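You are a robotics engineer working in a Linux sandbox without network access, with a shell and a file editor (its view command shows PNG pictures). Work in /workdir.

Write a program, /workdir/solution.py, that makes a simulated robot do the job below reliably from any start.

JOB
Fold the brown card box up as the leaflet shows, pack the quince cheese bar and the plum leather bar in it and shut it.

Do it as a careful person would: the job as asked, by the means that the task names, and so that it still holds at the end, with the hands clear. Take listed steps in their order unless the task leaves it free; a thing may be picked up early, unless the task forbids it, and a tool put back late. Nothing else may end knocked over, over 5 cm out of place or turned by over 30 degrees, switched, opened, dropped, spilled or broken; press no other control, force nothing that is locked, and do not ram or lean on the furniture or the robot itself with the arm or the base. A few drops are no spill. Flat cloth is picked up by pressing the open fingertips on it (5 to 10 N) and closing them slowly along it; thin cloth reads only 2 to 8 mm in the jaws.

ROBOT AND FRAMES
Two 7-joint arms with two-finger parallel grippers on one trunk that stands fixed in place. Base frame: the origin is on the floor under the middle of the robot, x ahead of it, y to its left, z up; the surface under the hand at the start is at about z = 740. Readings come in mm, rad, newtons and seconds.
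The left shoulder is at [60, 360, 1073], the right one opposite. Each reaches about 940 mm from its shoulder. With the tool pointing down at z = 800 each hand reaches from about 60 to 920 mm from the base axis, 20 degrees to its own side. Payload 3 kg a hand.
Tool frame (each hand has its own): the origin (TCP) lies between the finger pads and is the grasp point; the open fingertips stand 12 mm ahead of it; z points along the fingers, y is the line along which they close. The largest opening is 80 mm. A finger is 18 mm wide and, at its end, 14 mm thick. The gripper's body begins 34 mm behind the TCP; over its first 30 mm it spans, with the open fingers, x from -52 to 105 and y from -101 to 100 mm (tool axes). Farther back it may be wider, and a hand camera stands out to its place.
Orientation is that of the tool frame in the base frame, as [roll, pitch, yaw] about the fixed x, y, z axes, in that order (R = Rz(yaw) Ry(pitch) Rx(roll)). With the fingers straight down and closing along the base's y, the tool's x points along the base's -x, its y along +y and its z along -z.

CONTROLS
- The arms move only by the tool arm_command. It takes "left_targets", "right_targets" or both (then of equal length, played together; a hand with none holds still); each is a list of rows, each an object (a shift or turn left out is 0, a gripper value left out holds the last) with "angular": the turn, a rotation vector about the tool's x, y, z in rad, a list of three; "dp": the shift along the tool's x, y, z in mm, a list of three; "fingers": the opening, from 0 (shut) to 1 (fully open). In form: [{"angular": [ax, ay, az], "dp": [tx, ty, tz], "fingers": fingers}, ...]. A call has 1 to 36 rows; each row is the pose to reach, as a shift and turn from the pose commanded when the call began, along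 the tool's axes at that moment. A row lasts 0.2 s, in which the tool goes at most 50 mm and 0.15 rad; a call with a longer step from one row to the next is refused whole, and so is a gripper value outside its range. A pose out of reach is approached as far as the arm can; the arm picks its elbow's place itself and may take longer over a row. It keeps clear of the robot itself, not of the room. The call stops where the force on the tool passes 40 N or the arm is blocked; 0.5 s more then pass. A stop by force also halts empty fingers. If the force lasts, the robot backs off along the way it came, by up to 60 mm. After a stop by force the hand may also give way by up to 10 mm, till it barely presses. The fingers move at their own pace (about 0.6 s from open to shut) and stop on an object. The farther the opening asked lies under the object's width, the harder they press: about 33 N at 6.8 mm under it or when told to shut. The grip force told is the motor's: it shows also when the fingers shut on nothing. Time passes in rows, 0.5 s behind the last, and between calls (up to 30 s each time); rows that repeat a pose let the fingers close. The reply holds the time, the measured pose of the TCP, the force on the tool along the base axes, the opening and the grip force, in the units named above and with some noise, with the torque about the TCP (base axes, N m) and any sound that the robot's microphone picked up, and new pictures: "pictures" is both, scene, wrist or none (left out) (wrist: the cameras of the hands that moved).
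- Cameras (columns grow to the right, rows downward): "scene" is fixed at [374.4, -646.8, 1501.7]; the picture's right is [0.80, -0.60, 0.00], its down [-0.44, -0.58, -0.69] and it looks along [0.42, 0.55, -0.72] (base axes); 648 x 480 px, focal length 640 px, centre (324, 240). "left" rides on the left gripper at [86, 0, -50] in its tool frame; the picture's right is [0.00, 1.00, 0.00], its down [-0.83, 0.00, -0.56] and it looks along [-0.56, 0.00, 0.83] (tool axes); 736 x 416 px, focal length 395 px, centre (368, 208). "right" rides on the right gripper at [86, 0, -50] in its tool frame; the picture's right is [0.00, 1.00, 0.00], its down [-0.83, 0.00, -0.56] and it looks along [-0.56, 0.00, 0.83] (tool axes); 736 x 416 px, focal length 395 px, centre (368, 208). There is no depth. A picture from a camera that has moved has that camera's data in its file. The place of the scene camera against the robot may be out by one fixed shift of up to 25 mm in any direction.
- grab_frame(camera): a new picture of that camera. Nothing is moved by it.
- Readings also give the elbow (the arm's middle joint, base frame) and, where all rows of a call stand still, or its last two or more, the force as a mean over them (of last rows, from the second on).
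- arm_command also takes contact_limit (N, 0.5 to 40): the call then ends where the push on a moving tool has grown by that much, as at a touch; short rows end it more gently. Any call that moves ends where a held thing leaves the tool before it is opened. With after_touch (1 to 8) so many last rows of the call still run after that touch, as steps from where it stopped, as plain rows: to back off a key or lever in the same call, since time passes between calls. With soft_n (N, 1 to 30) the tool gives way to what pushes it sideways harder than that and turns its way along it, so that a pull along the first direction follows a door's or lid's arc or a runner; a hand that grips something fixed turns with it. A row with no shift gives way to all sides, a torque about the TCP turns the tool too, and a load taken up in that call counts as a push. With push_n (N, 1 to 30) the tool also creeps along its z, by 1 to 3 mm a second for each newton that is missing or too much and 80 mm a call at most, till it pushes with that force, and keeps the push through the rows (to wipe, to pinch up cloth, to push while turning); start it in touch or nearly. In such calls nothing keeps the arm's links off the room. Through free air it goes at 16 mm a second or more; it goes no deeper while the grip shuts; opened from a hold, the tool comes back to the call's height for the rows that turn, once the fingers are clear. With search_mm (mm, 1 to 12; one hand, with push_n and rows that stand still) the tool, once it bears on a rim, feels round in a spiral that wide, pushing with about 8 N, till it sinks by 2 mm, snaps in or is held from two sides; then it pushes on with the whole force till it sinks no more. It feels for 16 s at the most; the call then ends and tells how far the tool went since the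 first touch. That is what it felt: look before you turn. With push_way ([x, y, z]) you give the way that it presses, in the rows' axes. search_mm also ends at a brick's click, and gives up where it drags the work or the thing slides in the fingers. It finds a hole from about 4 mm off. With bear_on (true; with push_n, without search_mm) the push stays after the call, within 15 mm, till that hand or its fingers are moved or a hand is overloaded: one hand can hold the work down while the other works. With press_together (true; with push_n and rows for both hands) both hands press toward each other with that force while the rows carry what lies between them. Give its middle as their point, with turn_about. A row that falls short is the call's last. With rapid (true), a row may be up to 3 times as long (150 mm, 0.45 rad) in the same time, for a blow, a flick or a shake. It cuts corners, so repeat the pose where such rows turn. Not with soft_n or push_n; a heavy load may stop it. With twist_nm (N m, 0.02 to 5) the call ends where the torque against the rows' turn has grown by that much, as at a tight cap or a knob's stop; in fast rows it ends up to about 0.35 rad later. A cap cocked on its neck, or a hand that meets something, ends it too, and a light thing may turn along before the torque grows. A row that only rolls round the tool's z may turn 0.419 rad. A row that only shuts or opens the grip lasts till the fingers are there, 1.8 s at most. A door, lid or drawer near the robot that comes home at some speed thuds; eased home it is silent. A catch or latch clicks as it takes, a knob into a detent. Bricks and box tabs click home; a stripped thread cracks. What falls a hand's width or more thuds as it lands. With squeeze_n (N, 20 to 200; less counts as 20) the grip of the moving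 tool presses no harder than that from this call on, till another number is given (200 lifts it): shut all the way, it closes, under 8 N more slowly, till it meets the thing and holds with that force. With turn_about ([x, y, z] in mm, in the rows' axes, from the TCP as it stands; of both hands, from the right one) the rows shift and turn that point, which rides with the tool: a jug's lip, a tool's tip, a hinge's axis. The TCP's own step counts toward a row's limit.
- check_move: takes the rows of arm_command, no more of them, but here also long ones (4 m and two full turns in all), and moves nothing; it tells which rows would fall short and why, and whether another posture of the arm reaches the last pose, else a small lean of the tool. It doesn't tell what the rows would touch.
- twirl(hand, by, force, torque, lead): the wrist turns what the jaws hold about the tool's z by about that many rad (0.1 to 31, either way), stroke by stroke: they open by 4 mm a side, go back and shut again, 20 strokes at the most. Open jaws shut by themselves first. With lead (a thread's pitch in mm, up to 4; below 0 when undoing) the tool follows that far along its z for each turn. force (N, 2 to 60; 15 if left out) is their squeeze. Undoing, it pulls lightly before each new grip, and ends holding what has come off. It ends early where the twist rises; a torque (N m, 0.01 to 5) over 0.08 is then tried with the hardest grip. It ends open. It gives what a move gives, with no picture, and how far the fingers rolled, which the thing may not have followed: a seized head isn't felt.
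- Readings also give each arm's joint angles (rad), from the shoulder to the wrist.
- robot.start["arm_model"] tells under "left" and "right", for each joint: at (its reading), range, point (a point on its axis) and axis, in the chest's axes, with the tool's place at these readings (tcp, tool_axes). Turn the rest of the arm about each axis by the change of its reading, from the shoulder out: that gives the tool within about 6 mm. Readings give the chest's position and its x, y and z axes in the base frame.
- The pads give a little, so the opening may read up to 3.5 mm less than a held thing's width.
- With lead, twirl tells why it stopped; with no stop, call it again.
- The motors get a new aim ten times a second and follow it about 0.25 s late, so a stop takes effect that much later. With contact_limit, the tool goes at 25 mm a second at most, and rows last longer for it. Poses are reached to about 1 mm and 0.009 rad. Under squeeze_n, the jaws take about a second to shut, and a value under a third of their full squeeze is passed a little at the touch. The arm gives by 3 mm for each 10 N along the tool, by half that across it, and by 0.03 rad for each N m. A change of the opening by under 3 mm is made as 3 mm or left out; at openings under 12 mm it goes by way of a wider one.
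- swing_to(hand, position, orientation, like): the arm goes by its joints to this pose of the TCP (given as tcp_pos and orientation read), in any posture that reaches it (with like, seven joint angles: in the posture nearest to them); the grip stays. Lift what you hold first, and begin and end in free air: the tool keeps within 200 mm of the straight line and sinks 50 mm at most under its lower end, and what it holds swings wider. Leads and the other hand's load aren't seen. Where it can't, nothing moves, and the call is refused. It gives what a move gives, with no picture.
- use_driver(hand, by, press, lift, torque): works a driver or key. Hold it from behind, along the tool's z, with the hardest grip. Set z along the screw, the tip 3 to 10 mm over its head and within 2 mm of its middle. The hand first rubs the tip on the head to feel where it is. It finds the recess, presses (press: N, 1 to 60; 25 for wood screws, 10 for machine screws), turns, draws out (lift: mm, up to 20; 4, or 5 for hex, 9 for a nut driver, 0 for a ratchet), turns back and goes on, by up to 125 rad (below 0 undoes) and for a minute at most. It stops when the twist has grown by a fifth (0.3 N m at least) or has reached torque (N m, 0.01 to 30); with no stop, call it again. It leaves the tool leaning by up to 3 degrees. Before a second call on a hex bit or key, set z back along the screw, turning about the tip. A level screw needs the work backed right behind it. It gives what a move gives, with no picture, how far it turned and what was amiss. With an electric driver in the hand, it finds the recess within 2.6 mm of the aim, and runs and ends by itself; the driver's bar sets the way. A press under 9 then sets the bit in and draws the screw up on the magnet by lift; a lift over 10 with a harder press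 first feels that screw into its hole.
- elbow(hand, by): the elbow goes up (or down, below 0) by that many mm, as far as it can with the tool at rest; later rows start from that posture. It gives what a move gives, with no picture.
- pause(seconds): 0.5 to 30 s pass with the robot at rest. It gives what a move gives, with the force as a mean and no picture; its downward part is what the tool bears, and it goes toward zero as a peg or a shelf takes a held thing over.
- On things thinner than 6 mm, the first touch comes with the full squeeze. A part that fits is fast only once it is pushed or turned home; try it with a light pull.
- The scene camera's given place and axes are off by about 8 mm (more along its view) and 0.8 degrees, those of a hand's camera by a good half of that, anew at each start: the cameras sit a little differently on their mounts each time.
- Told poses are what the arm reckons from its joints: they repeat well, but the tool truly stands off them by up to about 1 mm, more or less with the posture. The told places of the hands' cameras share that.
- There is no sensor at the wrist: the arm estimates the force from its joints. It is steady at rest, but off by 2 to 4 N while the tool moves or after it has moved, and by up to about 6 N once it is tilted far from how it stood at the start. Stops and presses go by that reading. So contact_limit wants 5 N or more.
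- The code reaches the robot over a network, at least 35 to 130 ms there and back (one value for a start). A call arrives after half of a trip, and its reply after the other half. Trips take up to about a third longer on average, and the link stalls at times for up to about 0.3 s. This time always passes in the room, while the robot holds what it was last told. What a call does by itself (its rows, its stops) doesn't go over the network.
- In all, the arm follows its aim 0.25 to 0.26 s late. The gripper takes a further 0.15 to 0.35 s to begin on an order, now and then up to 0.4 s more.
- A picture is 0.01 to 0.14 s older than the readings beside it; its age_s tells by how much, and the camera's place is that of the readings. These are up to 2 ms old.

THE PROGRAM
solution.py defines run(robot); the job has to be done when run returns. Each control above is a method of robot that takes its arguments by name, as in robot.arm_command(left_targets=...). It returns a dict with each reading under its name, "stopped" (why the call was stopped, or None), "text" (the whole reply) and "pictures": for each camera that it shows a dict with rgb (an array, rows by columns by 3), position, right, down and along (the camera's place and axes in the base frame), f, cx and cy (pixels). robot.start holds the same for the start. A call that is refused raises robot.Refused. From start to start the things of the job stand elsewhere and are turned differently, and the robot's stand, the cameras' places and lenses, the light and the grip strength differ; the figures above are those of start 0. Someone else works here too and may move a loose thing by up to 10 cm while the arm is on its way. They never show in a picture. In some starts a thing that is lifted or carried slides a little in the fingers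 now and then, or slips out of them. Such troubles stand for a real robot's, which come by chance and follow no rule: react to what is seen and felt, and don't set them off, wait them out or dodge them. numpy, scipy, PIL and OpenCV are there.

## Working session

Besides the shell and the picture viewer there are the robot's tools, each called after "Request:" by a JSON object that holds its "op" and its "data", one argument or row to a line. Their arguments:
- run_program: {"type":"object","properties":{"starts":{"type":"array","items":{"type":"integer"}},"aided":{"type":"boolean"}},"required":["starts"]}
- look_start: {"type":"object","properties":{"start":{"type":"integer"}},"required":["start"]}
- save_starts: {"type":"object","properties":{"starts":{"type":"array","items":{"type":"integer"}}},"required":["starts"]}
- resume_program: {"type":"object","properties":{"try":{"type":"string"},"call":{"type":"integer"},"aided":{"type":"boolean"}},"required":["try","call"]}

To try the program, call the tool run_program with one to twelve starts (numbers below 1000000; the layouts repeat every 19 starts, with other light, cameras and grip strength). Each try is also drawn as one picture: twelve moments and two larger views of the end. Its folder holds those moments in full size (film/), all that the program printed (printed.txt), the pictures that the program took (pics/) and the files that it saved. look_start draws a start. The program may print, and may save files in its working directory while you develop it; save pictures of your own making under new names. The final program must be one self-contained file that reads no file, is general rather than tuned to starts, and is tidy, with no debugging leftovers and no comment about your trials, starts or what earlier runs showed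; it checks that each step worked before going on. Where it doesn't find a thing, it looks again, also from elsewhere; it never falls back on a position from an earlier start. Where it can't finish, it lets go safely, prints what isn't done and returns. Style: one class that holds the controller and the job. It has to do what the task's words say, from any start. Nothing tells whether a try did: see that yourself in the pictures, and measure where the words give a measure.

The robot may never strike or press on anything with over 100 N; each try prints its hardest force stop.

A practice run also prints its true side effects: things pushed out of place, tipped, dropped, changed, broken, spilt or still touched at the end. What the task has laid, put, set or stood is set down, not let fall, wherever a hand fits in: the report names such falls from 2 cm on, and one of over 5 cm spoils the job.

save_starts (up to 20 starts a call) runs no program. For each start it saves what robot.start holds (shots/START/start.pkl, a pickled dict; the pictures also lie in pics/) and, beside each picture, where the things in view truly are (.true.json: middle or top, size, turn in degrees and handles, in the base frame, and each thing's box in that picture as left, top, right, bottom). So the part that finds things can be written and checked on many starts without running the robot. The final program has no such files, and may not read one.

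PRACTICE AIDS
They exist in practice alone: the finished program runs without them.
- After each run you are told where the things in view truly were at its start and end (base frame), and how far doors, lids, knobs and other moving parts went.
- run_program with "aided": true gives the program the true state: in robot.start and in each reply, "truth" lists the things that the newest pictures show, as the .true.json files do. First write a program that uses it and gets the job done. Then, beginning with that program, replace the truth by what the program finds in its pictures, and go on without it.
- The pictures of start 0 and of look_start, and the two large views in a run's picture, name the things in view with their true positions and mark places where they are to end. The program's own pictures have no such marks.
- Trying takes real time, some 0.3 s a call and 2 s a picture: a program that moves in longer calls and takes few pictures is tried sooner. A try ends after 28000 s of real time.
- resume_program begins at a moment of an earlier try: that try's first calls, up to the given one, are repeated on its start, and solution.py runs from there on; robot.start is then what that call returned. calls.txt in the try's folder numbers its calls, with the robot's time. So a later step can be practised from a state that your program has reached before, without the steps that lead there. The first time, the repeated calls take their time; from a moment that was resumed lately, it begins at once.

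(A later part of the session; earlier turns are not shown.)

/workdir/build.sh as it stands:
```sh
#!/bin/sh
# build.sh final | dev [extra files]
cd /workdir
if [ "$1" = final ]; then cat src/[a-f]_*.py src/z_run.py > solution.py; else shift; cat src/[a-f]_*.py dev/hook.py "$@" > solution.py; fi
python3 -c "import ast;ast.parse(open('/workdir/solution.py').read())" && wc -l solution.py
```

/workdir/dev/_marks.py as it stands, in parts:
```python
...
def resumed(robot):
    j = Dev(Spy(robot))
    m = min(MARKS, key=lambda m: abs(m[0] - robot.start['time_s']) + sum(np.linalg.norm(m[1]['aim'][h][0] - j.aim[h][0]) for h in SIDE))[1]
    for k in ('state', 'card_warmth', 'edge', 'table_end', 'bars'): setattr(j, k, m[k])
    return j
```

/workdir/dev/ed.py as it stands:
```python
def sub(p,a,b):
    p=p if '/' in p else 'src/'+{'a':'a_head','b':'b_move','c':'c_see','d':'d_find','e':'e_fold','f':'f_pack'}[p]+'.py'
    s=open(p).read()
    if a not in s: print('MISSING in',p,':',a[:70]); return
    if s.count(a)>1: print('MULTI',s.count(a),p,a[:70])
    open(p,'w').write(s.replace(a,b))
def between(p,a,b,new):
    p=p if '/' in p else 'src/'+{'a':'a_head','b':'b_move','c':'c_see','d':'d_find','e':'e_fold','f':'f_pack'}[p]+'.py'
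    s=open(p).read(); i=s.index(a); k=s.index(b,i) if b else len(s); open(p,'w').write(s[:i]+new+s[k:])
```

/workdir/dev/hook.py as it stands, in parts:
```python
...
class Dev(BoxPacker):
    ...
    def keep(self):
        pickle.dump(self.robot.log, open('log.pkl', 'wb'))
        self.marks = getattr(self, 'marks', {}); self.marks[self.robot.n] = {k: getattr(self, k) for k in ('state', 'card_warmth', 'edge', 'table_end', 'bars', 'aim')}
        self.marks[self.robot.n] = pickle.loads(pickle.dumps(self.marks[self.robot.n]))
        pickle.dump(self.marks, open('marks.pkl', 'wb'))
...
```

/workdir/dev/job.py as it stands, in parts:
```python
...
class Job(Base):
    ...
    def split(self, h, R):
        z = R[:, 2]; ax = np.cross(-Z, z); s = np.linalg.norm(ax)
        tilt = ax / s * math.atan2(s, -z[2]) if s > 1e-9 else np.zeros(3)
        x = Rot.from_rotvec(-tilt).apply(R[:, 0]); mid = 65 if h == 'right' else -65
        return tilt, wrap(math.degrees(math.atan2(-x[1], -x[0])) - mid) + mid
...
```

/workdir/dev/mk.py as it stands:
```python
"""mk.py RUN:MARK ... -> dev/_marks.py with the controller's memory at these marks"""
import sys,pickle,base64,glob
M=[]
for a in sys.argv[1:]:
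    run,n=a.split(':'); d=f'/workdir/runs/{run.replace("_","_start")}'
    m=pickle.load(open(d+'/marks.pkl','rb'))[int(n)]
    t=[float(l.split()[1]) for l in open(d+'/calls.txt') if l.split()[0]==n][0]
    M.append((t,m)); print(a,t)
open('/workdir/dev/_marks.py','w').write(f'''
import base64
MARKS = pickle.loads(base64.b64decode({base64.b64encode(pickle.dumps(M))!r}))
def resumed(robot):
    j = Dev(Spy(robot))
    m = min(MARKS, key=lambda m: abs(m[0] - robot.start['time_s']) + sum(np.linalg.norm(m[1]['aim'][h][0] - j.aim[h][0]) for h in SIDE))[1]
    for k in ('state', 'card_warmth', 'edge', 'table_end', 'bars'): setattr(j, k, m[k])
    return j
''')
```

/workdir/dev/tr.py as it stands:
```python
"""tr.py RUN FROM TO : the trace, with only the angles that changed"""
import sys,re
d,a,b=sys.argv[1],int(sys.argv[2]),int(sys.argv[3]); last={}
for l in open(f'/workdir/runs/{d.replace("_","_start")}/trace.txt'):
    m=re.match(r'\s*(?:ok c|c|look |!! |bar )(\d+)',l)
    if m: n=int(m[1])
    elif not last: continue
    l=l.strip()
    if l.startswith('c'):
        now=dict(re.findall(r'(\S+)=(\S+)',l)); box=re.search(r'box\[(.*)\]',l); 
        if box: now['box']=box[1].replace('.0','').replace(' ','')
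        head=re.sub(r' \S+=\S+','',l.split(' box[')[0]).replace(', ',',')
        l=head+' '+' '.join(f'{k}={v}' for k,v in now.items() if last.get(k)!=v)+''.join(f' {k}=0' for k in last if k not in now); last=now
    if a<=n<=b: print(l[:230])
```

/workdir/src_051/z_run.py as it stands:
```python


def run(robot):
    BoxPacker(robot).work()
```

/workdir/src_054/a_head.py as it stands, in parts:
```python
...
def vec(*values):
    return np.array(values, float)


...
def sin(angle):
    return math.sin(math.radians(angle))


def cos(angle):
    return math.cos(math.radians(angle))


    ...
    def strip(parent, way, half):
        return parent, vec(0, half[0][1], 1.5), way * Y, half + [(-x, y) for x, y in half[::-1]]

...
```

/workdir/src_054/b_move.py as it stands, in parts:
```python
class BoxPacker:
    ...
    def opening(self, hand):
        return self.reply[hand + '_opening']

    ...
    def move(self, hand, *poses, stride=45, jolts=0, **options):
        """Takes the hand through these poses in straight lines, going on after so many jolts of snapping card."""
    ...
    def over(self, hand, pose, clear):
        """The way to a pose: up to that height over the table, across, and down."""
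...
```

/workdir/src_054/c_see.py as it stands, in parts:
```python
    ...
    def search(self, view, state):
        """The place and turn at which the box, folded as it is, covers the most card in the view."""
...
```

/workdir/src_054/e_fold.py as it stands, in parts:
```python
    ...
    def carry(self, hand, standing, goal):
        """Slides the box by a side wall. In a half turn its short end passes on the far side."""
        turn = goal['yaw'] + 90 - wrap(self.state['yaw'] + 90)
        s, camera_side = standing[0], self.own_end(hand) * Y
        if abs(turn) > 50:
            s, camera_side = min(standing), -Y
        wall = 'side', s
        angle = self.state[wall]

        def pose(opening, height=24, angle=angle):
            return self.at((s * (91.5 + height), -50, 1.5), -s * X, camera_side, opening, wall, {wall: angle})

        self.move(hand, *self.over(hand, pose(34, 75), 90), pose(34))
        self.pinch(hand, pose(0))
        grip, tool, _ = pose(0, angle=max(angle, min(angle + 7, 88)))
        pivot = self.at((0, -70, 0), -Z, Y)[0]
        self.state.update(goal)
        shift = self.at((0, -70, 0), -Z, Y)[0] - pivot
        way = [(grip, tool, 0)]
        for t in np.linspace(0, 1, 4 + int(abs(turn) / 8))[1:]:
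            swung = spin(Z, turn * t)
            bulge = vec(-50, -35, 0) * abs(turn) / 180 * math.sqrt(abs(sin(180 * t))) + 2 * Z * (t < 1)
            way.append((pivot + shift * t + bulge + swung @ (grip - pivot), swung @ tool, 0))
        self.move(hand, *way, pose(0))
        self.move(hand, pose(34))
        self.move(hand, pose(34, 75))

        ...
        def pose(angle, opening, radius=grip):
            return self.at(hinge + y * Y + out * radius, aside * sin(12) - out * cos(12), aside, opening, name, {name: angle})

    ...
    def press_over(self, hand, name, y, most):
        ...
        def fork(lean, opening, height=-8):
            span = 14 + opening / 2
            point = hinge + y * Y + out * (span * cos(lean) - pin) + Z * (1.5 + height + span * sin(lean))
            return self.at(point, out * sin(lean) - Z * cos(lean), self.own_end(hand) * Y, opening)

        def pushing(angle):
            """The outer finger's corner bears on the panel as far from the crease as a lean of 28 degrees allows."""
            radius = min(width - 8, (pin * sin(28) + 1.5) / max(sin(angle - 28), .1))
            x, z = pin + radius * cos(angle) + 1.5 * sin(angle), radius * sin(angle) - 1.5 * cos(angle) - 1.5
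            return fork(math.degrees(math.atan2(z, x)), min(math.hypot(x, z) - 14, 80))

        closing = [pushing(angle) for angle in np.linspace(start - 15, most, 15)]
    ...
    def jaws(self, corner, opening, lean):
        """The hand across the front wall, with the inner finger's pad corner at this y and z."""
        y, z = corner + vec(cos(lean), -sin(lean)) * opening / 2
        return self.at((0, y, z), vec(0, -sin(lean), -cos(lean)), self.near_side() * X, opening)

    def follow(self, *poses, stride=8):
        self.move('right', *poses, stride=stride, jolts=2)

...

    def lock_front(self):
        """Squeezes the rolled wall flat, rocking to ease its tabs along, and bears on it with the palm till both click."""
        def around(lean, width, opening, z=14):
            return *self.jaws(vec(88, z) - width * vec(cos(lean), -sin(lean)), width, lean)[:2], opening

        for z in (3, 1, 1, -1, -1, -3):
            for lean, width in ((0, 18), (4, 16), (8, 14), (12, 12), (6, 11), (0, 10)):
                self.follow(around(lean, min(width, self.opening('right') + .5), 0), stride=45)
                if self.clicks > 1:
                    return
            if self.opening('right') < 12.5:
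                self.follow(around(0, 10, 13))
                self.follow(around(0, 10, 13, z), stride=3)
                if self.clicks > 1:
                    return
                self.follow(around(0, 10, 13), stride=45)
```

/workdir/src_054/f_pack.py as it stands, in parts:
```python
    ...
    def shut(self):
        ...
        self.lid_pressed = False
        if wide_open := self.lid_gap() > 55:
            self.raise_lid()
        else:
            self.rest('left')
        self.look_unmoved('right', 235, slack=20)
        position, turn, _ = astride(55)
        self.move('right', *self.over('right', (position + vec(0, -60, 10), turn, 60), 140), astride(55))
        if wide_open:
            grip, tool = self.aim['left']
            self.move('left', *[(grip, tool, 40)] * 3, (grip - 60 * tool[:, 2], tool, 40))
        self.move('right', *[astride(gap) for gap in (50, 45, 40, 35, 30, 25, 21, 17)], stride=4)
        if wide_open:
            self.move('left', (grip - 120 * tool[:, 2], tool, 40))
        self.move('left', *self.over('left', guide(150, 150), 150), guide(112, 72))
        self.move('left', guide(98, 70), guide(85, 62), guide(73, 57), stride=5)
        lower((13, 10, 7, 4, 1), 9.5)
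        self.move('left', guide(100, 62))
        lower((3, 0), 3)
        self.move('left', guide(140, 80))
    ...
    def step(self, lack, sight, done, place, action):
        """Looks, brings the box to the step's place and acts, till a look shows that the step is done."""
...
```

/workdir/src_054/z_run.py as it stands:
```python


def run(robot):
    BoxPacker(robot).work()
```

```bash
cd /workdir && python3 - <<'E'
exec(open('dev/ed.py').read())
sub('f',"""            self.move('left', *[(grip, tool, 40)] * 3, (grip - 60 * tool[:, 2], tool, 40))
""","""            self.move('left', *[(grip, tool, 40)] * 3, (grip - 130 * tool[:, 2], tool, 40))
""")
sub('f',"""        if wide_open:
            self.move('left', (grip - 120 * tool[:, 2], tool, 40))
""","")
between('e',"    def lock_front",None,'''    def lock_front(self):
        """Squeezes the rolled wall flat, rocking to ease its tabs along, till both click.

        Between the squeezes the palm bears on the wall, while the inner fingertip keeps the tabs over their slots.
        """
        def around(lean, width, opening):
            return *self.jaws(vec(88, 14) - width * vec(cos(lean), -sin(lean)), width, lean)[:2], opening

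        for y, z in ((80, 3), (81, 2), (79, 2), (82, 1), (80, 0), (81, -1)):
            for lean, width in ((0, 18), (4, 16), (8, 14), (12, 12), (6, 11), (0, 10)):
                self.follow(around(lean, min(width, self.opening('right') + .5), 0), stride=45)
                if self.clicks > 1:
                    return
            if self.opening('right') < 12.5:
                self.follow(around(0, 10, 13))
                self.follow(self.jaws(vec(y, 14), 13, -5), self.jaws(vec(y, z), 13, -5), stride=3)
                if self.clicks > 1:
                    return
                self.follow(around(0, 10, 13), stride=45)
''')
E
python3 dev/mk.py 054_1441:202 && cat > dev/x2.py <<'E'
def run(robot):
    j = resumed(robot)
    try:
        loose = {'front': range(15, 94, 3), 'top': (0, 50), 'inner': (0, 28, 55)}
        j.step('the front wall is not locked', ('right', 215, loose),
                  lambda _: j.state['front'] > 80 and j.clicks, (66, -60, -180, 12), j.close_front)
    except (Hitch, Stuck) as e: print(e)
    finally: j.keep()
E
./build.sh dev dev/_marks.py dev/x2.py
```

```text
054_1441:202 432.8
1226 solution.py
```

Request:
{"op": "resume_program", "data": {
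  "try": "054_start1441",
  "call": 201,
  "aided": true
}}

```text
start 1441: the program ran to its end; ended at 512 s after 62 calls; force stops 2, the hardest at 45 N; side effects: none; picture: runs/055_start1441/film.png
truly, at the start (base frame, mm): brown card box middle [715.0, -208.0, 741.0], turned 172.0 degrees; quince cheese bar middle [609.0, 120.0, 750.0], turned 79.0 degrees; brown card box inside top [715.0, -210.0, 743.0], turned 172.0 degrees; plum leather bar middle [769.0, 155.0, 750.0], turned 141.0 degrees; brown card box right side middle [601.0, -191.0, 741.0], turned to 0.0 degrees (shut 90.0, open 0.0); brown card box right back ear middle [585.0, -301.0, 741.0], turned to 0.0 degrees (shut 90.0, open 0.0); brown card box back wall middle [699.0, -318.0, 741.0], turned to -0.0 degrees (shut 90.0, open 0.0); brown card box right front ear middle [617.0, -80.0, 741.0], turned to -0.0 degrees (shut 90.0, open 0.0); brown card box right lid wing middle [579.0, -410.0, 741.0], turned to 0.0 degrees (shut 90.0, open 0.0); brown card box lid middle [684.0, -422.0, 741.0], turned to 0.0 degrees (shut 90.0, open 0.0); brown card box front wall middle [731.0, -99.0, 741.0], turned to -0.0 degrees (shut 90.0, open 0.0); brown card box wall top middle [735.0, -71.0, 741.0], turned to -0.0 degrees (shut 90.0, open 0.0); brown card box inner wall middle [739.0, -45.0, 741.0], turned to 0.0 degrees (shut 90.0, open 0.0); brown card box left side middle [830.0, -225.0, 741.0], turned to 0.0 degrees (shut 90.0, open 0.0); brown card box left back ear middle [813.0, -334.0, 741.0], turned to 0.0 degrees (shut 90.0, open 0.0); brown card box lid flap middle [669.0, -522.0, 741.0], turned to 0.0 degrees (shut 90.0, open 0.0)
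truly, at the end (base frame, mm): brown card box middle [590.0, -65.0, 742.0], turned 0.0 degrees; brown card box inside top [590.0, -63.0, 743.0], turned 0.0 degrees; plum leather bar middle [785.0, 327.0, 750.0], turned 90.0 degrees; brown card box wall top middle [590.0, -148.0, 790.0], turned to 79.7 degrees (shut 90.0, open 0.0); brown card box front wall middle [590.0, -152.0, 766.0], turned to 89.5 degrees (shut 90.0, open 0.0); brown card box inner wall middle [590.0, -144.0, 767.0], turned to 99.3 degrees (shut 90.0, open 0.0); brown card box right front ear middle [653.0, -149.0, 766.0], turned to 89.6 degrees (shut 90.0, open 0.0); brown card box left front ear middle [527.0, -148.0, 766.0], turned to 89.6 degrees (shut 90.0, open 0.0); brown card box right side middle [682.0, -65.0, 766.0], turned to 88.8 degrees (shut 90.0, open 0.0); brown card box left side middle [498.0, -64.0, 766.0], turned to 88.7 degrees (shut 90.0, open 0.0); brown card box right back ear middle [656.0, 21.0, 766.0], turned to 83.5 degrees (shut 90.0, open 0.0); brown card box left back ear middle [526.0, 23.0, 766.0], turned to 80.7 degrees (shut 90.0, open 0.0); brown card box lid flap middle [592.0, 253.0, 742.0], turned to 0.1 degrees (shut 90.0, open 0.0); brown card box back wall middle [591.0, 46.0, 742.0], turned to -0.0 degrees (shut 90.0, open 0.0); brown card box lid middle [592.0, 152.0, 741.0], turned to 0.0 degrees (shut 90.0, open 0.0); brown card box right lid wing middle [697.0, 154.0, 742.0], turned to 0.3 degrees (shut 90.0, open 0.0)
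truly, parts that move: brown card box right side turns from 90 (shut) to 0 (open) degrees: 0 at the start, 0 to 150.9 on the way, 88.8 at the end; brown card box right back ear turns from 90 (shut) to 0 (open) degrees: 0 at the start, -45.4 to 147.2 on the way, 83.5 at the end; brown card box back wall turns from 90 (shut) to 0 (open) degrees: -0 at the start, -1.8 to 0.3 on the way, -0 at the end; brown card box right front ear turns from 90 (shut) to 0 (open) degrees: -0 at the start, -45.5 to 147.1 on the way, 89.6 at the end; brown card box right lid wing turns from 90 (shut) to 0 (open) degrees: 0 at the start, 0 to 0.3 on the way, 0.3 at the end; brown card box lid turns from 90 (shut) to 0 (open) degrees: 0 at the start, -0.1 to 1.5 on the way, 0 at the end; brown card box front wall turns from 90 (shut) to 0 (open) degrees: -0 at the start, -1.2 to 90.7 on the way, 89.5 at the end; brown card box wall top turns from 90 (shut) to 0 (open) degrees: -0 at the start, -0.1 to 82.8 on the way, 79.7 at the end
```

```bash
cd /workdir && python3 dev/tr.py 055_1441 8 62 | cut -c1-170
```

```text
c8 t446 r[591,-301,769] o50.0 F[-1,0,0] q0.1/0.8/0.5 s-=85.4 box=593,-65,741,0
c9 t449 r[592,-194,828] o49.8 F[-3,0,0] q0.1/0.7/0.5 inner=5.0 top=5.9 front=84.8 e-+=88.9 e++=89.0 s+=86.2 s-=85.5 e--=84.1 e+-=83.8 box=593,-65,742,0
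c10 t452 r[594,-137,799] o43.5 F[-1,-2,5] q0.1/0.7/0.4 inner=12.8 top=72.9 front=90.7 e-+=96.4 e++=96.0 s+=86.9 s-=86.8 e--=83.7 box=594,-64,741,0
c11 t454 r[593,-136,768] o32.3 F[-1,0,3] q-0.2/0.3/0.5 inner=64.5 top=82.8 front=89.4 e-+=91.3 e++=91.2 s+=88.3 s-=88.6 e+-=83.6
c12 t455 r[593,-142,767] o19.4 F[0,2,3] q-0.2/0.3/0.5 inner=82.3 top=82.3 front=89.3 e-+=89.6 e++=90.4 s+=88.5 s-=88.9 e+-=83.5 box=593,-64,741,0
c13 t457 r[592,-145,767] o9.2 F[-2,-3,4] q-0.2/0.3/0.5 inner=108.1 top=72.0 front=90.0 e++=89.7 s+=88.4 e--=83.6 e+-=83.8 box=593,-62,741,0
c14 t458 r[592,-146,767] o9.5 F[-1,6,5] q-0.2/0.4/0.4 inner=109.9 top=70.2 front=89.9 e++=89.6 e+-=83.7 box=593,-63,741,0
c15 t458 r[592,-147,767] o10.7 F[-1,6,3] q-0.1/0.4/0.4 inner=110.7 top=69.3 e+-=83.6 box=593,-64,741,0
c16 t459 r[592,-148,767] o11.9 F[0,6,3] q-0.0/0.5/0.4 inner=111.9 top=68.1 front=90.0 s+=88.3 e+-=83.5
c17 t460 r[592,-147,767] o10.2 F[1,4,1] q-0.1/0.4/0.4 inner=107.9 top=72.3 front=89.8 s+=88.4 box=593,-65,741,0
c18 t461 r[592,-147,767] o9.3 F[-2,2,4] q-0.2/0.3/0.5 inner=104.9 top=75.4 s+=88.5
c19 t462 r[592,-147,767] o13.3 F[-1,0,1] q-0.2/0.3/0.5 inner=104.3 top=74.6 front=89.6 e++=89.7 s+=88.4 s-=88.8
c20 t464 r[593,-149,759] o13.6 F[-1,6,7] q-0.3/0.2/0.5 inner=104.9 top=75.3 front=89.8 e++=89.9 s+=88.5
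c21 t466 r[593,-147,767] o13.3 F[-2,1,0] q-0.2/0.3/0.5 inner=104.6 top=74.2 front=89.7 s+=88.4 e+-=83.8 box=593,-64,741,0
c22 t467 r[593,-146,767] o9.3 F[-1,-2,3] q-0.2/0.3/0.5 inner=105.9 top=74.3 front=90.0 e++=89.6 s+=88.5
c23 t468 r[593,-146,767] o9.6 F[2,4,1] q-0.2/0.3/0.4 inner=109.6 top=70.6 front=89.9 e+-=83.7
c24 t468 r[593,-147,767] o10.4 F[2,3,0] q-0.1/0.4/0.4 inner=112.0 top=68.0 front=90.0
c25 t469 r[592,-147,767] o11.9 F[-2,6,1] q-0.0/0.5/0.4 inner=113.4 top=66.5 front=90.1 e-+=89.7 e++=89.7 box=592,-64,741,0
c26 t470 r[592,-147,767] o10.2 F[-1,6,1] q-0.1/0.4/0.4 inner=108.4 top=71.7 front=89.9 e-+=89.6 e++=89.6 box=592,-64,741,-1
c27 t471 r[593,-147,766] o9.3 F[-3,1,4] q-0.2/0.3/0.5 inner=104.5 top=75.8 e+-=83.6 box=593,-64,741,0
c28 t472 r[592,-147,766] o13.3 F[-3,1,2] q-0.2/0.3/0.5 inner=104.2 top=74.7 front=89.6
c29 t474 r[593,-148,759] o13.5 F[-5,5,10] q-0.3/0.2/0.5 inner=103.8 top=76.5 front=89.7 s+=88.6 e+-=83.3
c30 t475 r[592,-147,766] o13.3 F[-3,1,1] q-0.2/0.3/0.5 inner=103.7 top=75.2 front=89.6 s+=88.5 e+-=83.2
c31 t476 r[593,-146,766] o9.3 F[-2,-1,2] q-0.2/0.3/0.5 inner=104.8 top=75.6 front=90.0 s+=88.6 s-=88.7 e+-=82.7
c32 t477 r[593,-146,766] o9.6 F[0,4,0] q-0.2/0.3/0.4 inner=108.5 top=71.6 front=89.9
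c33 t478 r[593,-147,766] o10.6 F[1,5,-1] q-0.1/0.4/0.4 inner=112.6 top=67.4 front=90.0
c34 t478 r[592,-148,767] o11.9 F[2,4,1] q0.0/0.5/0.4 inner=114.0 top=65.9 front=90.1 e-+=89.7 e++=89.7 e+-=82.6 box=592,-64,741,-1
c35 t479 r[592,-148,767] o10.2 F[-3,4,0] q-0.1/0.4/0.4 inner=109.1 top=71.0 front=89.9 e-+=89.6 e++=89.6 box=593,-65,741,0
c36 t480 r[592,-148,766] o9.3 F[-2,2,0] q-0.2/0.3/0.5 inner=105.7 top=74.5 front=89.8 box=593,-65,742,0
c37 t481 r[592,-148,767] o13.3 F[-1,2,0] q-0.2/0.3/0.5 inner=105.0 top=73.8 front=89.7 e+-=82.5 box=593,-65,741,0
c38 t483 r[592,-148,759] o13.5 F[-4,4,12] q-0.3/0.2/0.5 inner=101.7 top=77.8
c39 t484 r[592,-147,766] o13.3 F[-2,0,0] q-0.2/0.3/0.5 inner=102.4 top=76.5 front=89.6 e+-=82.4 box=592,-64,741,0
c40 t485 r[593,-147,767] o9.3 F[-2,-4,1] q-0.2/0.3/0.5 inner=103.7 top=76.6 front=90.2 e-+=89.7 e++=89.7 s+=88.7 box=593,-64,741,0
c41 t486 r[593,-147,767] o9.5 F[0,3,0] q-0.1/0.3/0.4 inner=107.1 top=73.1 front=89.8 e-+=89.6 e++=89.6 e+-=82.3
c42 t486 r[592,-147,767] o10.6 F[-2,5,1] q-0.1/0.4/0.4 inner=110.8 top=69.3 front=89.9 s+=88.6
c43 t487 r[592,-148,767] o11.9 F[-1,7,0] q0.0/0.5/0.4 inner=113.2 top=66.7 front=90.1 e-+=89.7 e++=89.7 s-=88.6 box=592,-65,741,0
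c44 t488 r[592,-148,767] o10.2 F[1,3,2] q-0.1/0.4/0.4 inner=107.6 top=72.6 front=89.8 e-+=89.6 e++=89.6 box=592,-65,741,-1
c45 t489 r[592,-147,766] o9.3 F[0,1,2] q-0.2/0.3/0.5 inner=103.9 top=76.5 front=90.0 s+=88.7 s-=88.7 box=592,-64,741,-1
c46 t490 r[593,-147,766] o13.3 F[-2,1,0] q-0.2/0.3/0.5 inner=103.3 top=75.5 front=89.6
c47 t492 r[593,-149,759] o13.8 F[-5,5,9] q-0.3/0.2/0.5 inner=102.1 top=78.2 front=89.7 e+-=82.2 box=592,-65,741,-1
c48 t493 r[592,-147,766] o13.3 F[-1,1,-1] q-0.2/0.3/0.5 top=76.9 front=89.6 e+-=81.9
c49 t494 r[593,-147,766] o9.3 F[-1,-4,2] q-0.2/0.3/0.5 inner=103.6 top=76.8 front=90.1 e-+=89.7 e++=89.7 e--=83.5 e+-=81.5 box=592,-64,741,0
c50 t495 r[593,-147,766] o9.6 F[-1,3,0] q-0.1/0.3/0.4 inner=107.4 top=72.8 front=89.8 e-+=89.6 e++=89.6 box=592,-64,741,-1
c51 t496 r[593,-148,767] o10.6 F[1,5,-1] q-0.1/0.4/0.4 inner=110.9 top=69.1 front=90.0 box=592,-65,741,-1
c52 t497 r[592,-148,767] o11.9 F[0,6,1] q0.0/0.4/0.4 inner=113.3 top=66.6 front=90.1 e-+=89.7 e++=89.7 s+=88.6 s-=88.6 box=592,-65,742,-1
c53 t497 r[592,-148,767] o10.2 F[-1,1,0] q-0.1/0.3/0.4 inner=108.8 top=71.3 front=89.9 e-+=89.6 e++=89.6 box=592,-65,741,-1
c54 t498 r[592,-148,766] o9.3 F[-2,-4,1] q-0.2/0.3/0.5 inner=104.5 top=75.8 s+=88.7 s-=88.7 box=592,-65,742,-1
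c55 t499 r[593,-147,766] o13.3 F[-3,-1,1] q-0.2/0.3/0.5 inner=104.0 top=74.9 front=89.6 box=592,-65,741,-1
!! 56 heard: click, click
c56 t501 r[593,-149,758] o13.5 F[-7,0,15] q-0.3/0.2/0.5 inner=100.0 top=80.1 front=89.7 s-=88.8
c57 t503 r[593,-148,758] o40.4 F[-2,1,0] q-0.3/0.2/0.5 inner=99.3 top=79.7 front=89.5 e+-=81.4
c58 t504 r[592,-150,873] o40.4 F[-3,2,1] q-0.4/0.1/0.7 
c59 t505 l[589,13,822] o20.4 F[-2,1,-2] q0.4/0.2/0.4 e+-=80.7 box=590,-65,742,0
c60 t508 l[601,420,1000] o80.0 F[0,1,-1] q0.2/-0.0/0.9 
c61 t512 r[592,-193,970] o80.0 F[0,1,1] q-0.2/0.0/0.8 
look 62 r t512 sh0.97 (68 -65 179.5) front=89 top=50 inner=28 err x0.1 y0.0 yaw-0.5 front-0.3 top-29.7 inner-71.3 BAD
ok c62 t512 front wall locked | front=90 top=80 inner=99 s-=89 e-+=90 e--=84 s+=89 e++=90 e+-=81
```

```bash
cd /workdir && python3 - <<'E'
exec(open('dev/ed.py').read())
sub('e',"((80, 3), (81, 2), (79, 2), (82, 1), (80, 0), (81, -1))","((80, -1), (81, -2), (79, -3), (82, -4), (80, -4), (81, -5))")
E
cat > dev/po.py <<'E'
import re,sys,glob
for d in sorted(glob.glob('/workdir/runs/%s_*'%sys.argv[1])):
    L=[l.strip() for l in open(d+'/trace.txt')]
    out=[];stage=None
    for i,l in enumerate(L):
        if l.startswith('ok') and ' bent' in l and 'flap' not in l: stage=l.split('|')[1].split('=')[0].strip(); out.append('|'+stage); prev=None
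        elif l.startswith('ok') and 'stand' in l: stage=None
        elif stage:
            m=re.match(r'c\d+ t(\d+) [rl]\[(\d+), (-?\d+), (\d+)\] o([\d.]+) F\[(-?\d+), (-?\d+), (-?\d+)\]',l)
            if not m: continue
            box=float(re.search(r'box\[([\d.]+)',l)[1]); v=dict(re.findall(r'(\S+)=(\S+)',l))
            if prev and prev[0]>78 and prev[2]<790 and int(m[4])<790 and int(m[1])-prev[3]>3:
                st=re.search(r'row (\d+)',L[i-1]) if 'stopped' in L[i-1] else None
                out.append('%s%.0f/F%s/d%.0f'%('STOP%s:'%st[1] if st else '',float(v.get(stage,0)),m[8],box-prev[1]))
            prev=(float(m[5]),box,int(m[4]),int(m[1]))
    print(d[-4:],' '.join(out))
E
python3 dev/po.py 054; python3 dev/po.py 051
```

```text
1338 |s- 116/F17/d12 145/F23/d6 149/F21/d3 |s+ STOP16:61/F4/d20 131/F19/d5 148/F30/d5 |w+ 137/F21/d3 157/F20/d2 |w- 137/F18/d2 156/F18/d2
1358 |s- 134/F20/d4 147/F22/d2 |s+ 117/F20/d13 143/F24/d6 148/F24/d4 |w+ 139/F17/d2 157/F17/d1 |w- 137/F18/d2 159/F18/d1
1378 |s- 57/F29/d50 115/F16/d10 STOP32:123/F4/d15 146/F19/d6 |s+ 112/F17/d15 143/F20/d5 147/F19/d2 |w+ 136/F19/d1 156/F18/d3 |w- 136/F15/d2 155/F15/d2
1398 |s- 120/F16/d8 143/F19/d4 148/F19/d3 |s+ 133/F16/d2 145/F20/d3 |w+ 138/F18/d1 157/F17/d2 |w- 136/F18/d1 156/F15/d2
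1421 |s- 133/F17/d4 STOP32:137/F6/d6 146/F22/d3 |s+ 123/F18/d8 145/F20/d6 |w+ 136/F14/d3 159/F15/d1 |w- 136/F17/d2 157/F15/d3
1441 |s- 130/F18/d5 STOP32:139/F5/d5 148/F22/d4 |s+ 124/F18/d8 140/F20/d12 149/F23/d3
1462 |s- 122/F15/d8 STOP33:137/F4/d4 147/F19/d4 |s+ 120/F18/d11 145/F20/d5 |w+ 135/F17/d3 157/F18/d1 |w- 134/F15/d2 155/F13/d3
1480 |s- 124/F16/d9 144/F19/d6 |s+ 132/F18/d6 147/F20/d4 |w+ 139/F14/d1 157/F13/d2 |w- 140/F17/d1 158/F17/d2
1482 |s- 119/F19/d13 143/F19/d9 150/F22/d2 |s+ 131/F14/d7 146/F18/d4 |w+ 134/F17/d3 156/F15/d4 |w- 139/F15/d1 158/F11/d2
1504 |s- 128/F17/d5 145/F20/d4 |s+ 112/F18/d13 STOP33:136/F2/d8 147/F22/d5 |w+ 135/F18/d2 154/F17/d2 |w- 134/F17/d1 154/F17/d2
1525 |s- 129/F15/d6 147/F20/d4 |s+ 134/F15/d4 147/F18/d3 |w+ 139/F16/d1 160/F17/d2 |w- 137/F16/d1 158/F14/d1
1552 |s- 128/F19/d9 146/F22/d4 |s+ 132/F20/d6 146/F22/d3 |w+ 135/F16/d2 157/F14/d2 |w- 139/F18/d3 159/F16/d1
1007 |s- 120/F16/d12 STOP31:137/F7/d6 147/F21/d5 |s+ 129/F19/d7 STOP32:138/F5/d7 148/F22/d5 |w+ 135/F16/d3 158/F15/d2 |w- 139/F16/d2 159/F14/d2
1027 |s- 134/F17/d4 144/F19/d7 |s+ 103/F20/d22 142/F22/d5 148/F20/d3 |w+ 137/F16/d2 159/F17/d2 |w- 137/F17/d1 159/F16/d2
1048 |s- 136/F19/d4 147/F21/d4 |s+ 136/F18/d2 147/F23/d3 |w+ 138/F15/d3 159/F12/d2 |w- 140/F16/d2 160/F13/d2
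1069 |s- 122/F17/d7 141/F19/d9 147/F28/d3 |s+ 114/F19/d13 143/F22/d4 148/F20/d4 |w+ 133/F14/d3 157/F11/d2 |w- 137/F19/d1 158/F19/d1
1089 |s- 134/F18/d3 147/F24/d5 |s+ 129/F17/d7 146/F23/d3 |w+ 138/F15/d2 159/F13/d2 |w- 140/F19/d2 155/F18/d1
1115 |s- 121/F18/d11 142/F16/d10 149/F17/d4 |s+ 128/F15/d9 146/F17/d4 |w+ 137/F17/d2 159/F15/d2 |w- 138/F16/d2 157/F12/d2
1135 |s- 117/F18/d13 146/F22/d5 |s+ 135/F20/d3 147/F20/d3 |w+ 141/F15/d1 161/F15/d1 |w- 137/F17/d2 157/F16/d2
1152 |s- 110/F18/d17 140/F17/d5 148/F22/d3 |s+ 128/F20/d5 145/F20/d6 |w+ 137/F18/d2 159/F17/d2 |w- 136/F17/d0 154/F19/d3
1176 |s- 100/F16/d24 136/F14/d5 146/F20/d4 |s+ 128/F18/d5 144/F20/d3
1180 |s- 129/F16/d7 146/F19/d4 |s+ 129/F16/d5 146/F18/d5 |w+ 136/F16/d2 157/F18/d2 |w- 137/F16/d2 156/F16/d3
1201 |s- 116/F18/d12 143/F23/d6 148/F21/d2 |s+ 132/F21/d5 146/F23/d4 |w+ 135/F18/d2 156/F17/d1 |w- 138/F19/d1 157/F16/d2
t406 |s- 128/F19/d5 146/F19/d5 |s+ 118/F17/d10 142/F19/d8 148/F21/d2 |w+ 137/F19/d1 155/F18/d2 |w- 133/F20/d2 158/F18/d3
```

```bash
cd /workdir && grep -n '!!' runs/054_start1358/loud.txt runs/054_start1482/loud.txt | cut -c1-150
```

```text
runs/054_start1358/loud.txt:9:  !! 197 stopped in row 8 (right hand): the held thing left the tool; the commanded pose is now the measured one
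runs/054_start1358/loud.txt:10:  !! 206 heard: click, click
runs/054_start1358/loud.txt:18:  !! 294 stopped in row 1 (right hand): the force on the tool passed its limit at 40 N (the readings are from after the
runs/054_start1358/loud.txt:19:  !! 298 swing right
runs/054_start1482/loud.txt:9:  !! 193 stopped in row 8 (left hand): the force on the tool passed its limit at 40 N (the readings are from after the s
runs/054_start1482/loud.txt:10:  !! 202 heard: click, click
runs/054_start1482/loud.txt:22:  !! 339 stopped in row 6 (left hand): the force on the tool changed by as much as was asked; the commanded pose now li
```

```bash
cd /workdir && python3 dev/tr.py 054_1358 284 312 | cut -c1-170; echo; python3 dev/tr.py 054_1482 333 350 | cut -c1-170
```

```text
c284 t626 r[639,-464,969] o80.0 F[-1,1,1] q-0.4/0.1/0.9 
look 285 r t626 sh0.98 (94 -125 179.2) w-=0 err x1.7 y1.6 yaw-0.8 w--0.8
c286 t633 r[712,-77,776] o34.0 F[-2,1,2] q-0.5/0.6/0.9 
c287 t634 r[712,-78,777] o2.8 F[-1,1,2] q-0.5/0.6/0.9 back=3.4 box=619,-126,742,-1
c288 t640 r[520,30,777] o2.8 F[0,3,0] q0.0/-0.1/0.5 e+-=83.5 box=611,80,742,180
c289 t641 r[520,30,777] o33.6 F[0,3,0] q0.0/-0.1/0.5 
c290 t642 r[518,29,828] o33.6 F[-1,1,1] q0.0/-0.0/0.6 
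c291 t645 r[581,-256,970] o80.0 F[-1,0,2] q-0.1/0.0/0.8 w+=93.3
look 292 r t645 sh0.69 (85 78 0.4) w-=-1 err x-2.5 y-1.5 yaw0.4 w--2.1
c293 t650 r[495,-151,751] o50.0 F[0,3,-2] q-0.5/-2.1/0.9 
!! 294 stopped in row 1 (right hand): the force on the tool passed its limit at 40 N (the readings are from after the stop); the commanded pose is now the measured one
c294 t652 r[496,-152,752] o2.8 F[0,2,-1] q-0.5/-2.1/0.9 w-=19.1 e--=83.2 flap=46.5 e+-=83.4 box=609,80,747,-180
c295 t653 r[496,-151,752] o39.6 F[-1,3,-2] q-0.5/-2.1/0.9 w-=4.1 back=5.4 box=609,81,741,-179
c296 t654 r[441,-140,772] o39.6 F[2,3,-2] q-0.5/-2.0/1.0 
c297 t658 r[582,-258,970] o79.6 F[-1,1,1] q-1.1/0.2/0.8 
!! 298 swing right
c298 t661 r[581,-258,970] o79.6 F[-2,2,3] q-0.1/0.0/0.8 
look 299 r t661 sh0.73 (83 80 0.8) w-=1 err x-1.7 y-0.9 yaw-0.2 w--2.9
c300 t666 r[496,-150,752] o49.6 F[0,2,-1] q-0.3/-2.1/1.1 
c301 t667 r[496,-150,752] o2.8 F[1,2,-1] q-0.3/-2.1/1.1 w-=18.9 back=3.5 box=607,81,748,-180
c302 t670 r[530,-150,771] o2.8 F[-1,2,2] q0.2/-0.3/0.8 w-=101.7 back=4.0 box=608,81,748,-179
c303 t674 r[495,-150,818] o60.4 F[0,2,1] q-0.3/-1.0/0.3 w-=50.1 back=3.8 box=609,80,741,-180
c304 t676 r[582,-256,970] o80.0 F[0,1,2] q-0.3/0.0/0.8 
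look 305 r t676 sh0.84 (84 79 0.2) w-=51 err x-0.5 y-0.8 yaw0.2 w-0.9
ok c305 t676 a wing bent | w-=50
look 306 r t676 sh0.83 (84 79 0.2) w-=51 err x-0.6 y-0.8 yaw0.2 w-1.3
c307 t679 r[530,-153,767] o80.0 F[0,2,2] q-0.2/0.3/0.6 back=3.6 box=609,80,744,-180
c308 t686 r[563,-153,766] o28.4 F[-6,0,18] q-0.1/0.3/1.1 w-=137.2 back=3.3 box=611,81,746,-180
c309 t692  
c310 t695 r[532,-154,823] o76.4 F[-1,0,1] q-0.2/0.2/0.7 w-=80.4 back=3.6 box=613,80,741,-180
c311 t697 r[580,-258,970] o80.0 F[-1,2,2] q-0.3/0.0/0.8 
look 312 r t697 sh0.61 (80 79 2.0) w-=83 err x-8.7 y-1.4 yaw2.0 w-2.1 BAD

c333 t732 l[600,421,1000] o79.8 F[0,0,1] q-0.5/0.1/0.9 
look 334 r t732 sh0.96 (94 88 0.8)  err x-1.3 y1.5 yaw0.8
ok c334 t732 box ready for packing |
look 335 r t732 sh0.96 (94 87 0.8)  err x-1.2 y1.5 yaw0.8
c336 t736 l[734,326,949] o79.8 F[0,0,1] q-0.6/0.4/1.0 
bar 337 p (783 324 90) misfit 0.6 err -2.9 0.4 -0.1
c338 t739 l[783,325,783] o69.6 F[1,1,1] q-0.2/0.3/0.8 
!! 339 stopped in row 6 (left hand): the force on the tool changed by as much as was asked; the commanded pose now lies on the row's line, as far along as the tool got
c339 t741 l[784,324,771] o69.9 F[0,1,1] q-0.3/0.3/0.8 
c340 t742 l[782,325,830] o69.6 F[0,0,1] q-0.3/0.3/0.9 
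look 341 r t742 sh0.96 (94 88 0.8)  err x-1.3 y1.5 yaw0.8
c342 t745 l[732,327,950] o79.8 F[0,1,1] q-0.6/0.4/1.0 
c344 t747 l[786,352,949] o79.8 F[-1,0,0] q-0.6/0.4/1.1 
bar 345 p (836 351 91) misfit 0.5 err -1.8 0.5 0.6
c346 t751 l[837,351,782] o69.6 F[-1,0,0] q-0.2/0.3/1.0 
c347 t752 l[836,350,760] o69.6 F[0,1,2] q-0.2/0.3/1.0 
c348 t754 l[836,350,760] o47.6 F[1,1,2] q-0.2/0.3/1.0 
look 349 r t754 sh0.96 (94 87 0.8)  err x-1.2 y1.4 yaw0.8
c350 t757 l[651,82,822] o47.6 F[-1,0,0] q-0.2/0.2/0.7 
```

```bash
cd /workdir && python3 dev/lv.py 054_1358:292,312 054_1421:305 054_1338:305 2>&1 | tail -3; grep -h "look.*w-=" runs/054_*/trace.txt | awk '{print $5}' | sort | uniq -c | tr '\n' ' '
```

```text
      1 sh0.60       1 sh0.61       1 sh0.69       1 sh0.70       1 sh0.71       3 sh0.72       1 sh0.73       1 sh0.76       1 sh0.77       1 sh0.80       3 sh0.81       1 sh0.82       1 sh0.83       3 sh0.84       1 sh0.85       2 sh0.86       6 sh0.87       2 sh0.88       6 sh0.89       5 sh0.90       2 sh0.91       9 sh0.92       3 sh0.93       2 sh0.94       2 sh0.98       1 sh0.99       8 sh1.00 
```

View /workdir/pics/a.png

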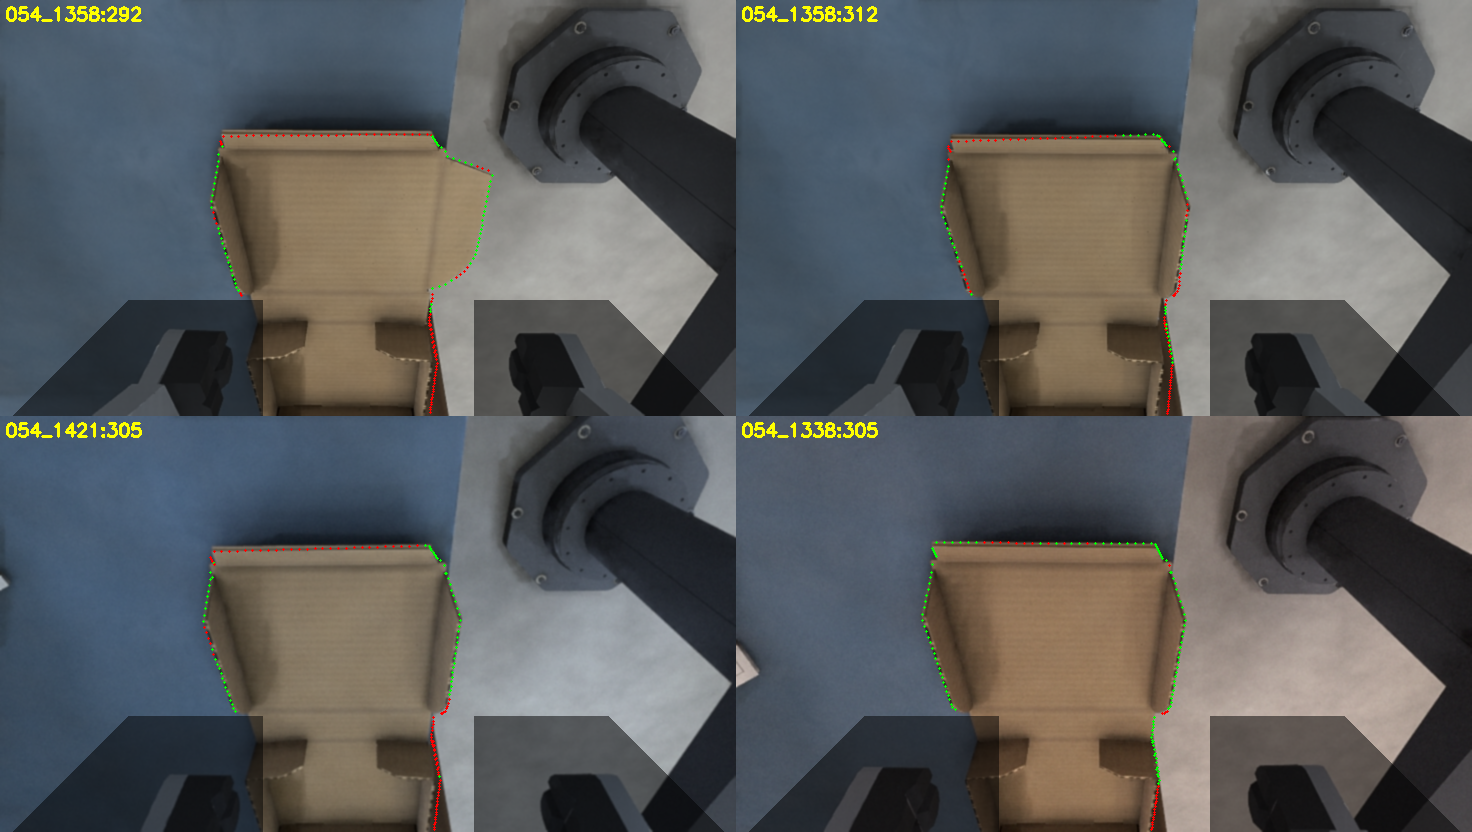

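```bash
cd /workdir && python3 - <<'E'
exec(open('dev/ed.py').read())
sub('e',"""            return fork(math.degrees(math.atan2(z, x)), min(math.hypot(x, z) - 14, 80))
""","""            depth = np.interp(angle, (120, 140), (8, 5.5))
            return fork(math.degrees(math.atan2(z, x)), min(math.hypot(x, z) - 14, 80), -depth)
""")
sub('e',"""        angle = self.state[wall]

""","""        angle = max(self.state[wall], 72)
        wide = 34 + angle - self.state[wall]

""")
sub('e',"self.move(hand, *self.over(hand, pose(34, 75), 90), pose(34))","self.move(hand, *self.over(hand, pose(wide, 75), 90), pose(wide))")
sub('e',"""        self.move(hand, pose(34))
        self.move(hand, pose(34, 75))""","""        self.move(hand, pose(wide))
        self.move(hand, pose(wide, 75))""")
E
./build.sh dev && timeout 550 python3 dev/dry.py 0 520 | tail -3; python3 -c "
for b,l in zip(range(84,120,2),[15,16,1,2,4,6,7,12,14,10,9,8]): print(b*19+l,end=', ')"
```

```text
1212 solution.py
   [fake call 248]  right LIMIT j2 [2.18, 1.73, -0.96, 2.57, 0.01, -0.3, 0.45] < step <lambda> bend_up pinch
The box is folded, packed and shut.
robot s 723.7999999999998 calls 336 cpu 30.222068583000002
1611, 1650, 1673, 1712, 1752, 1792, 1831, 1874, 1914, 1948, 1985, 2022, 
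```

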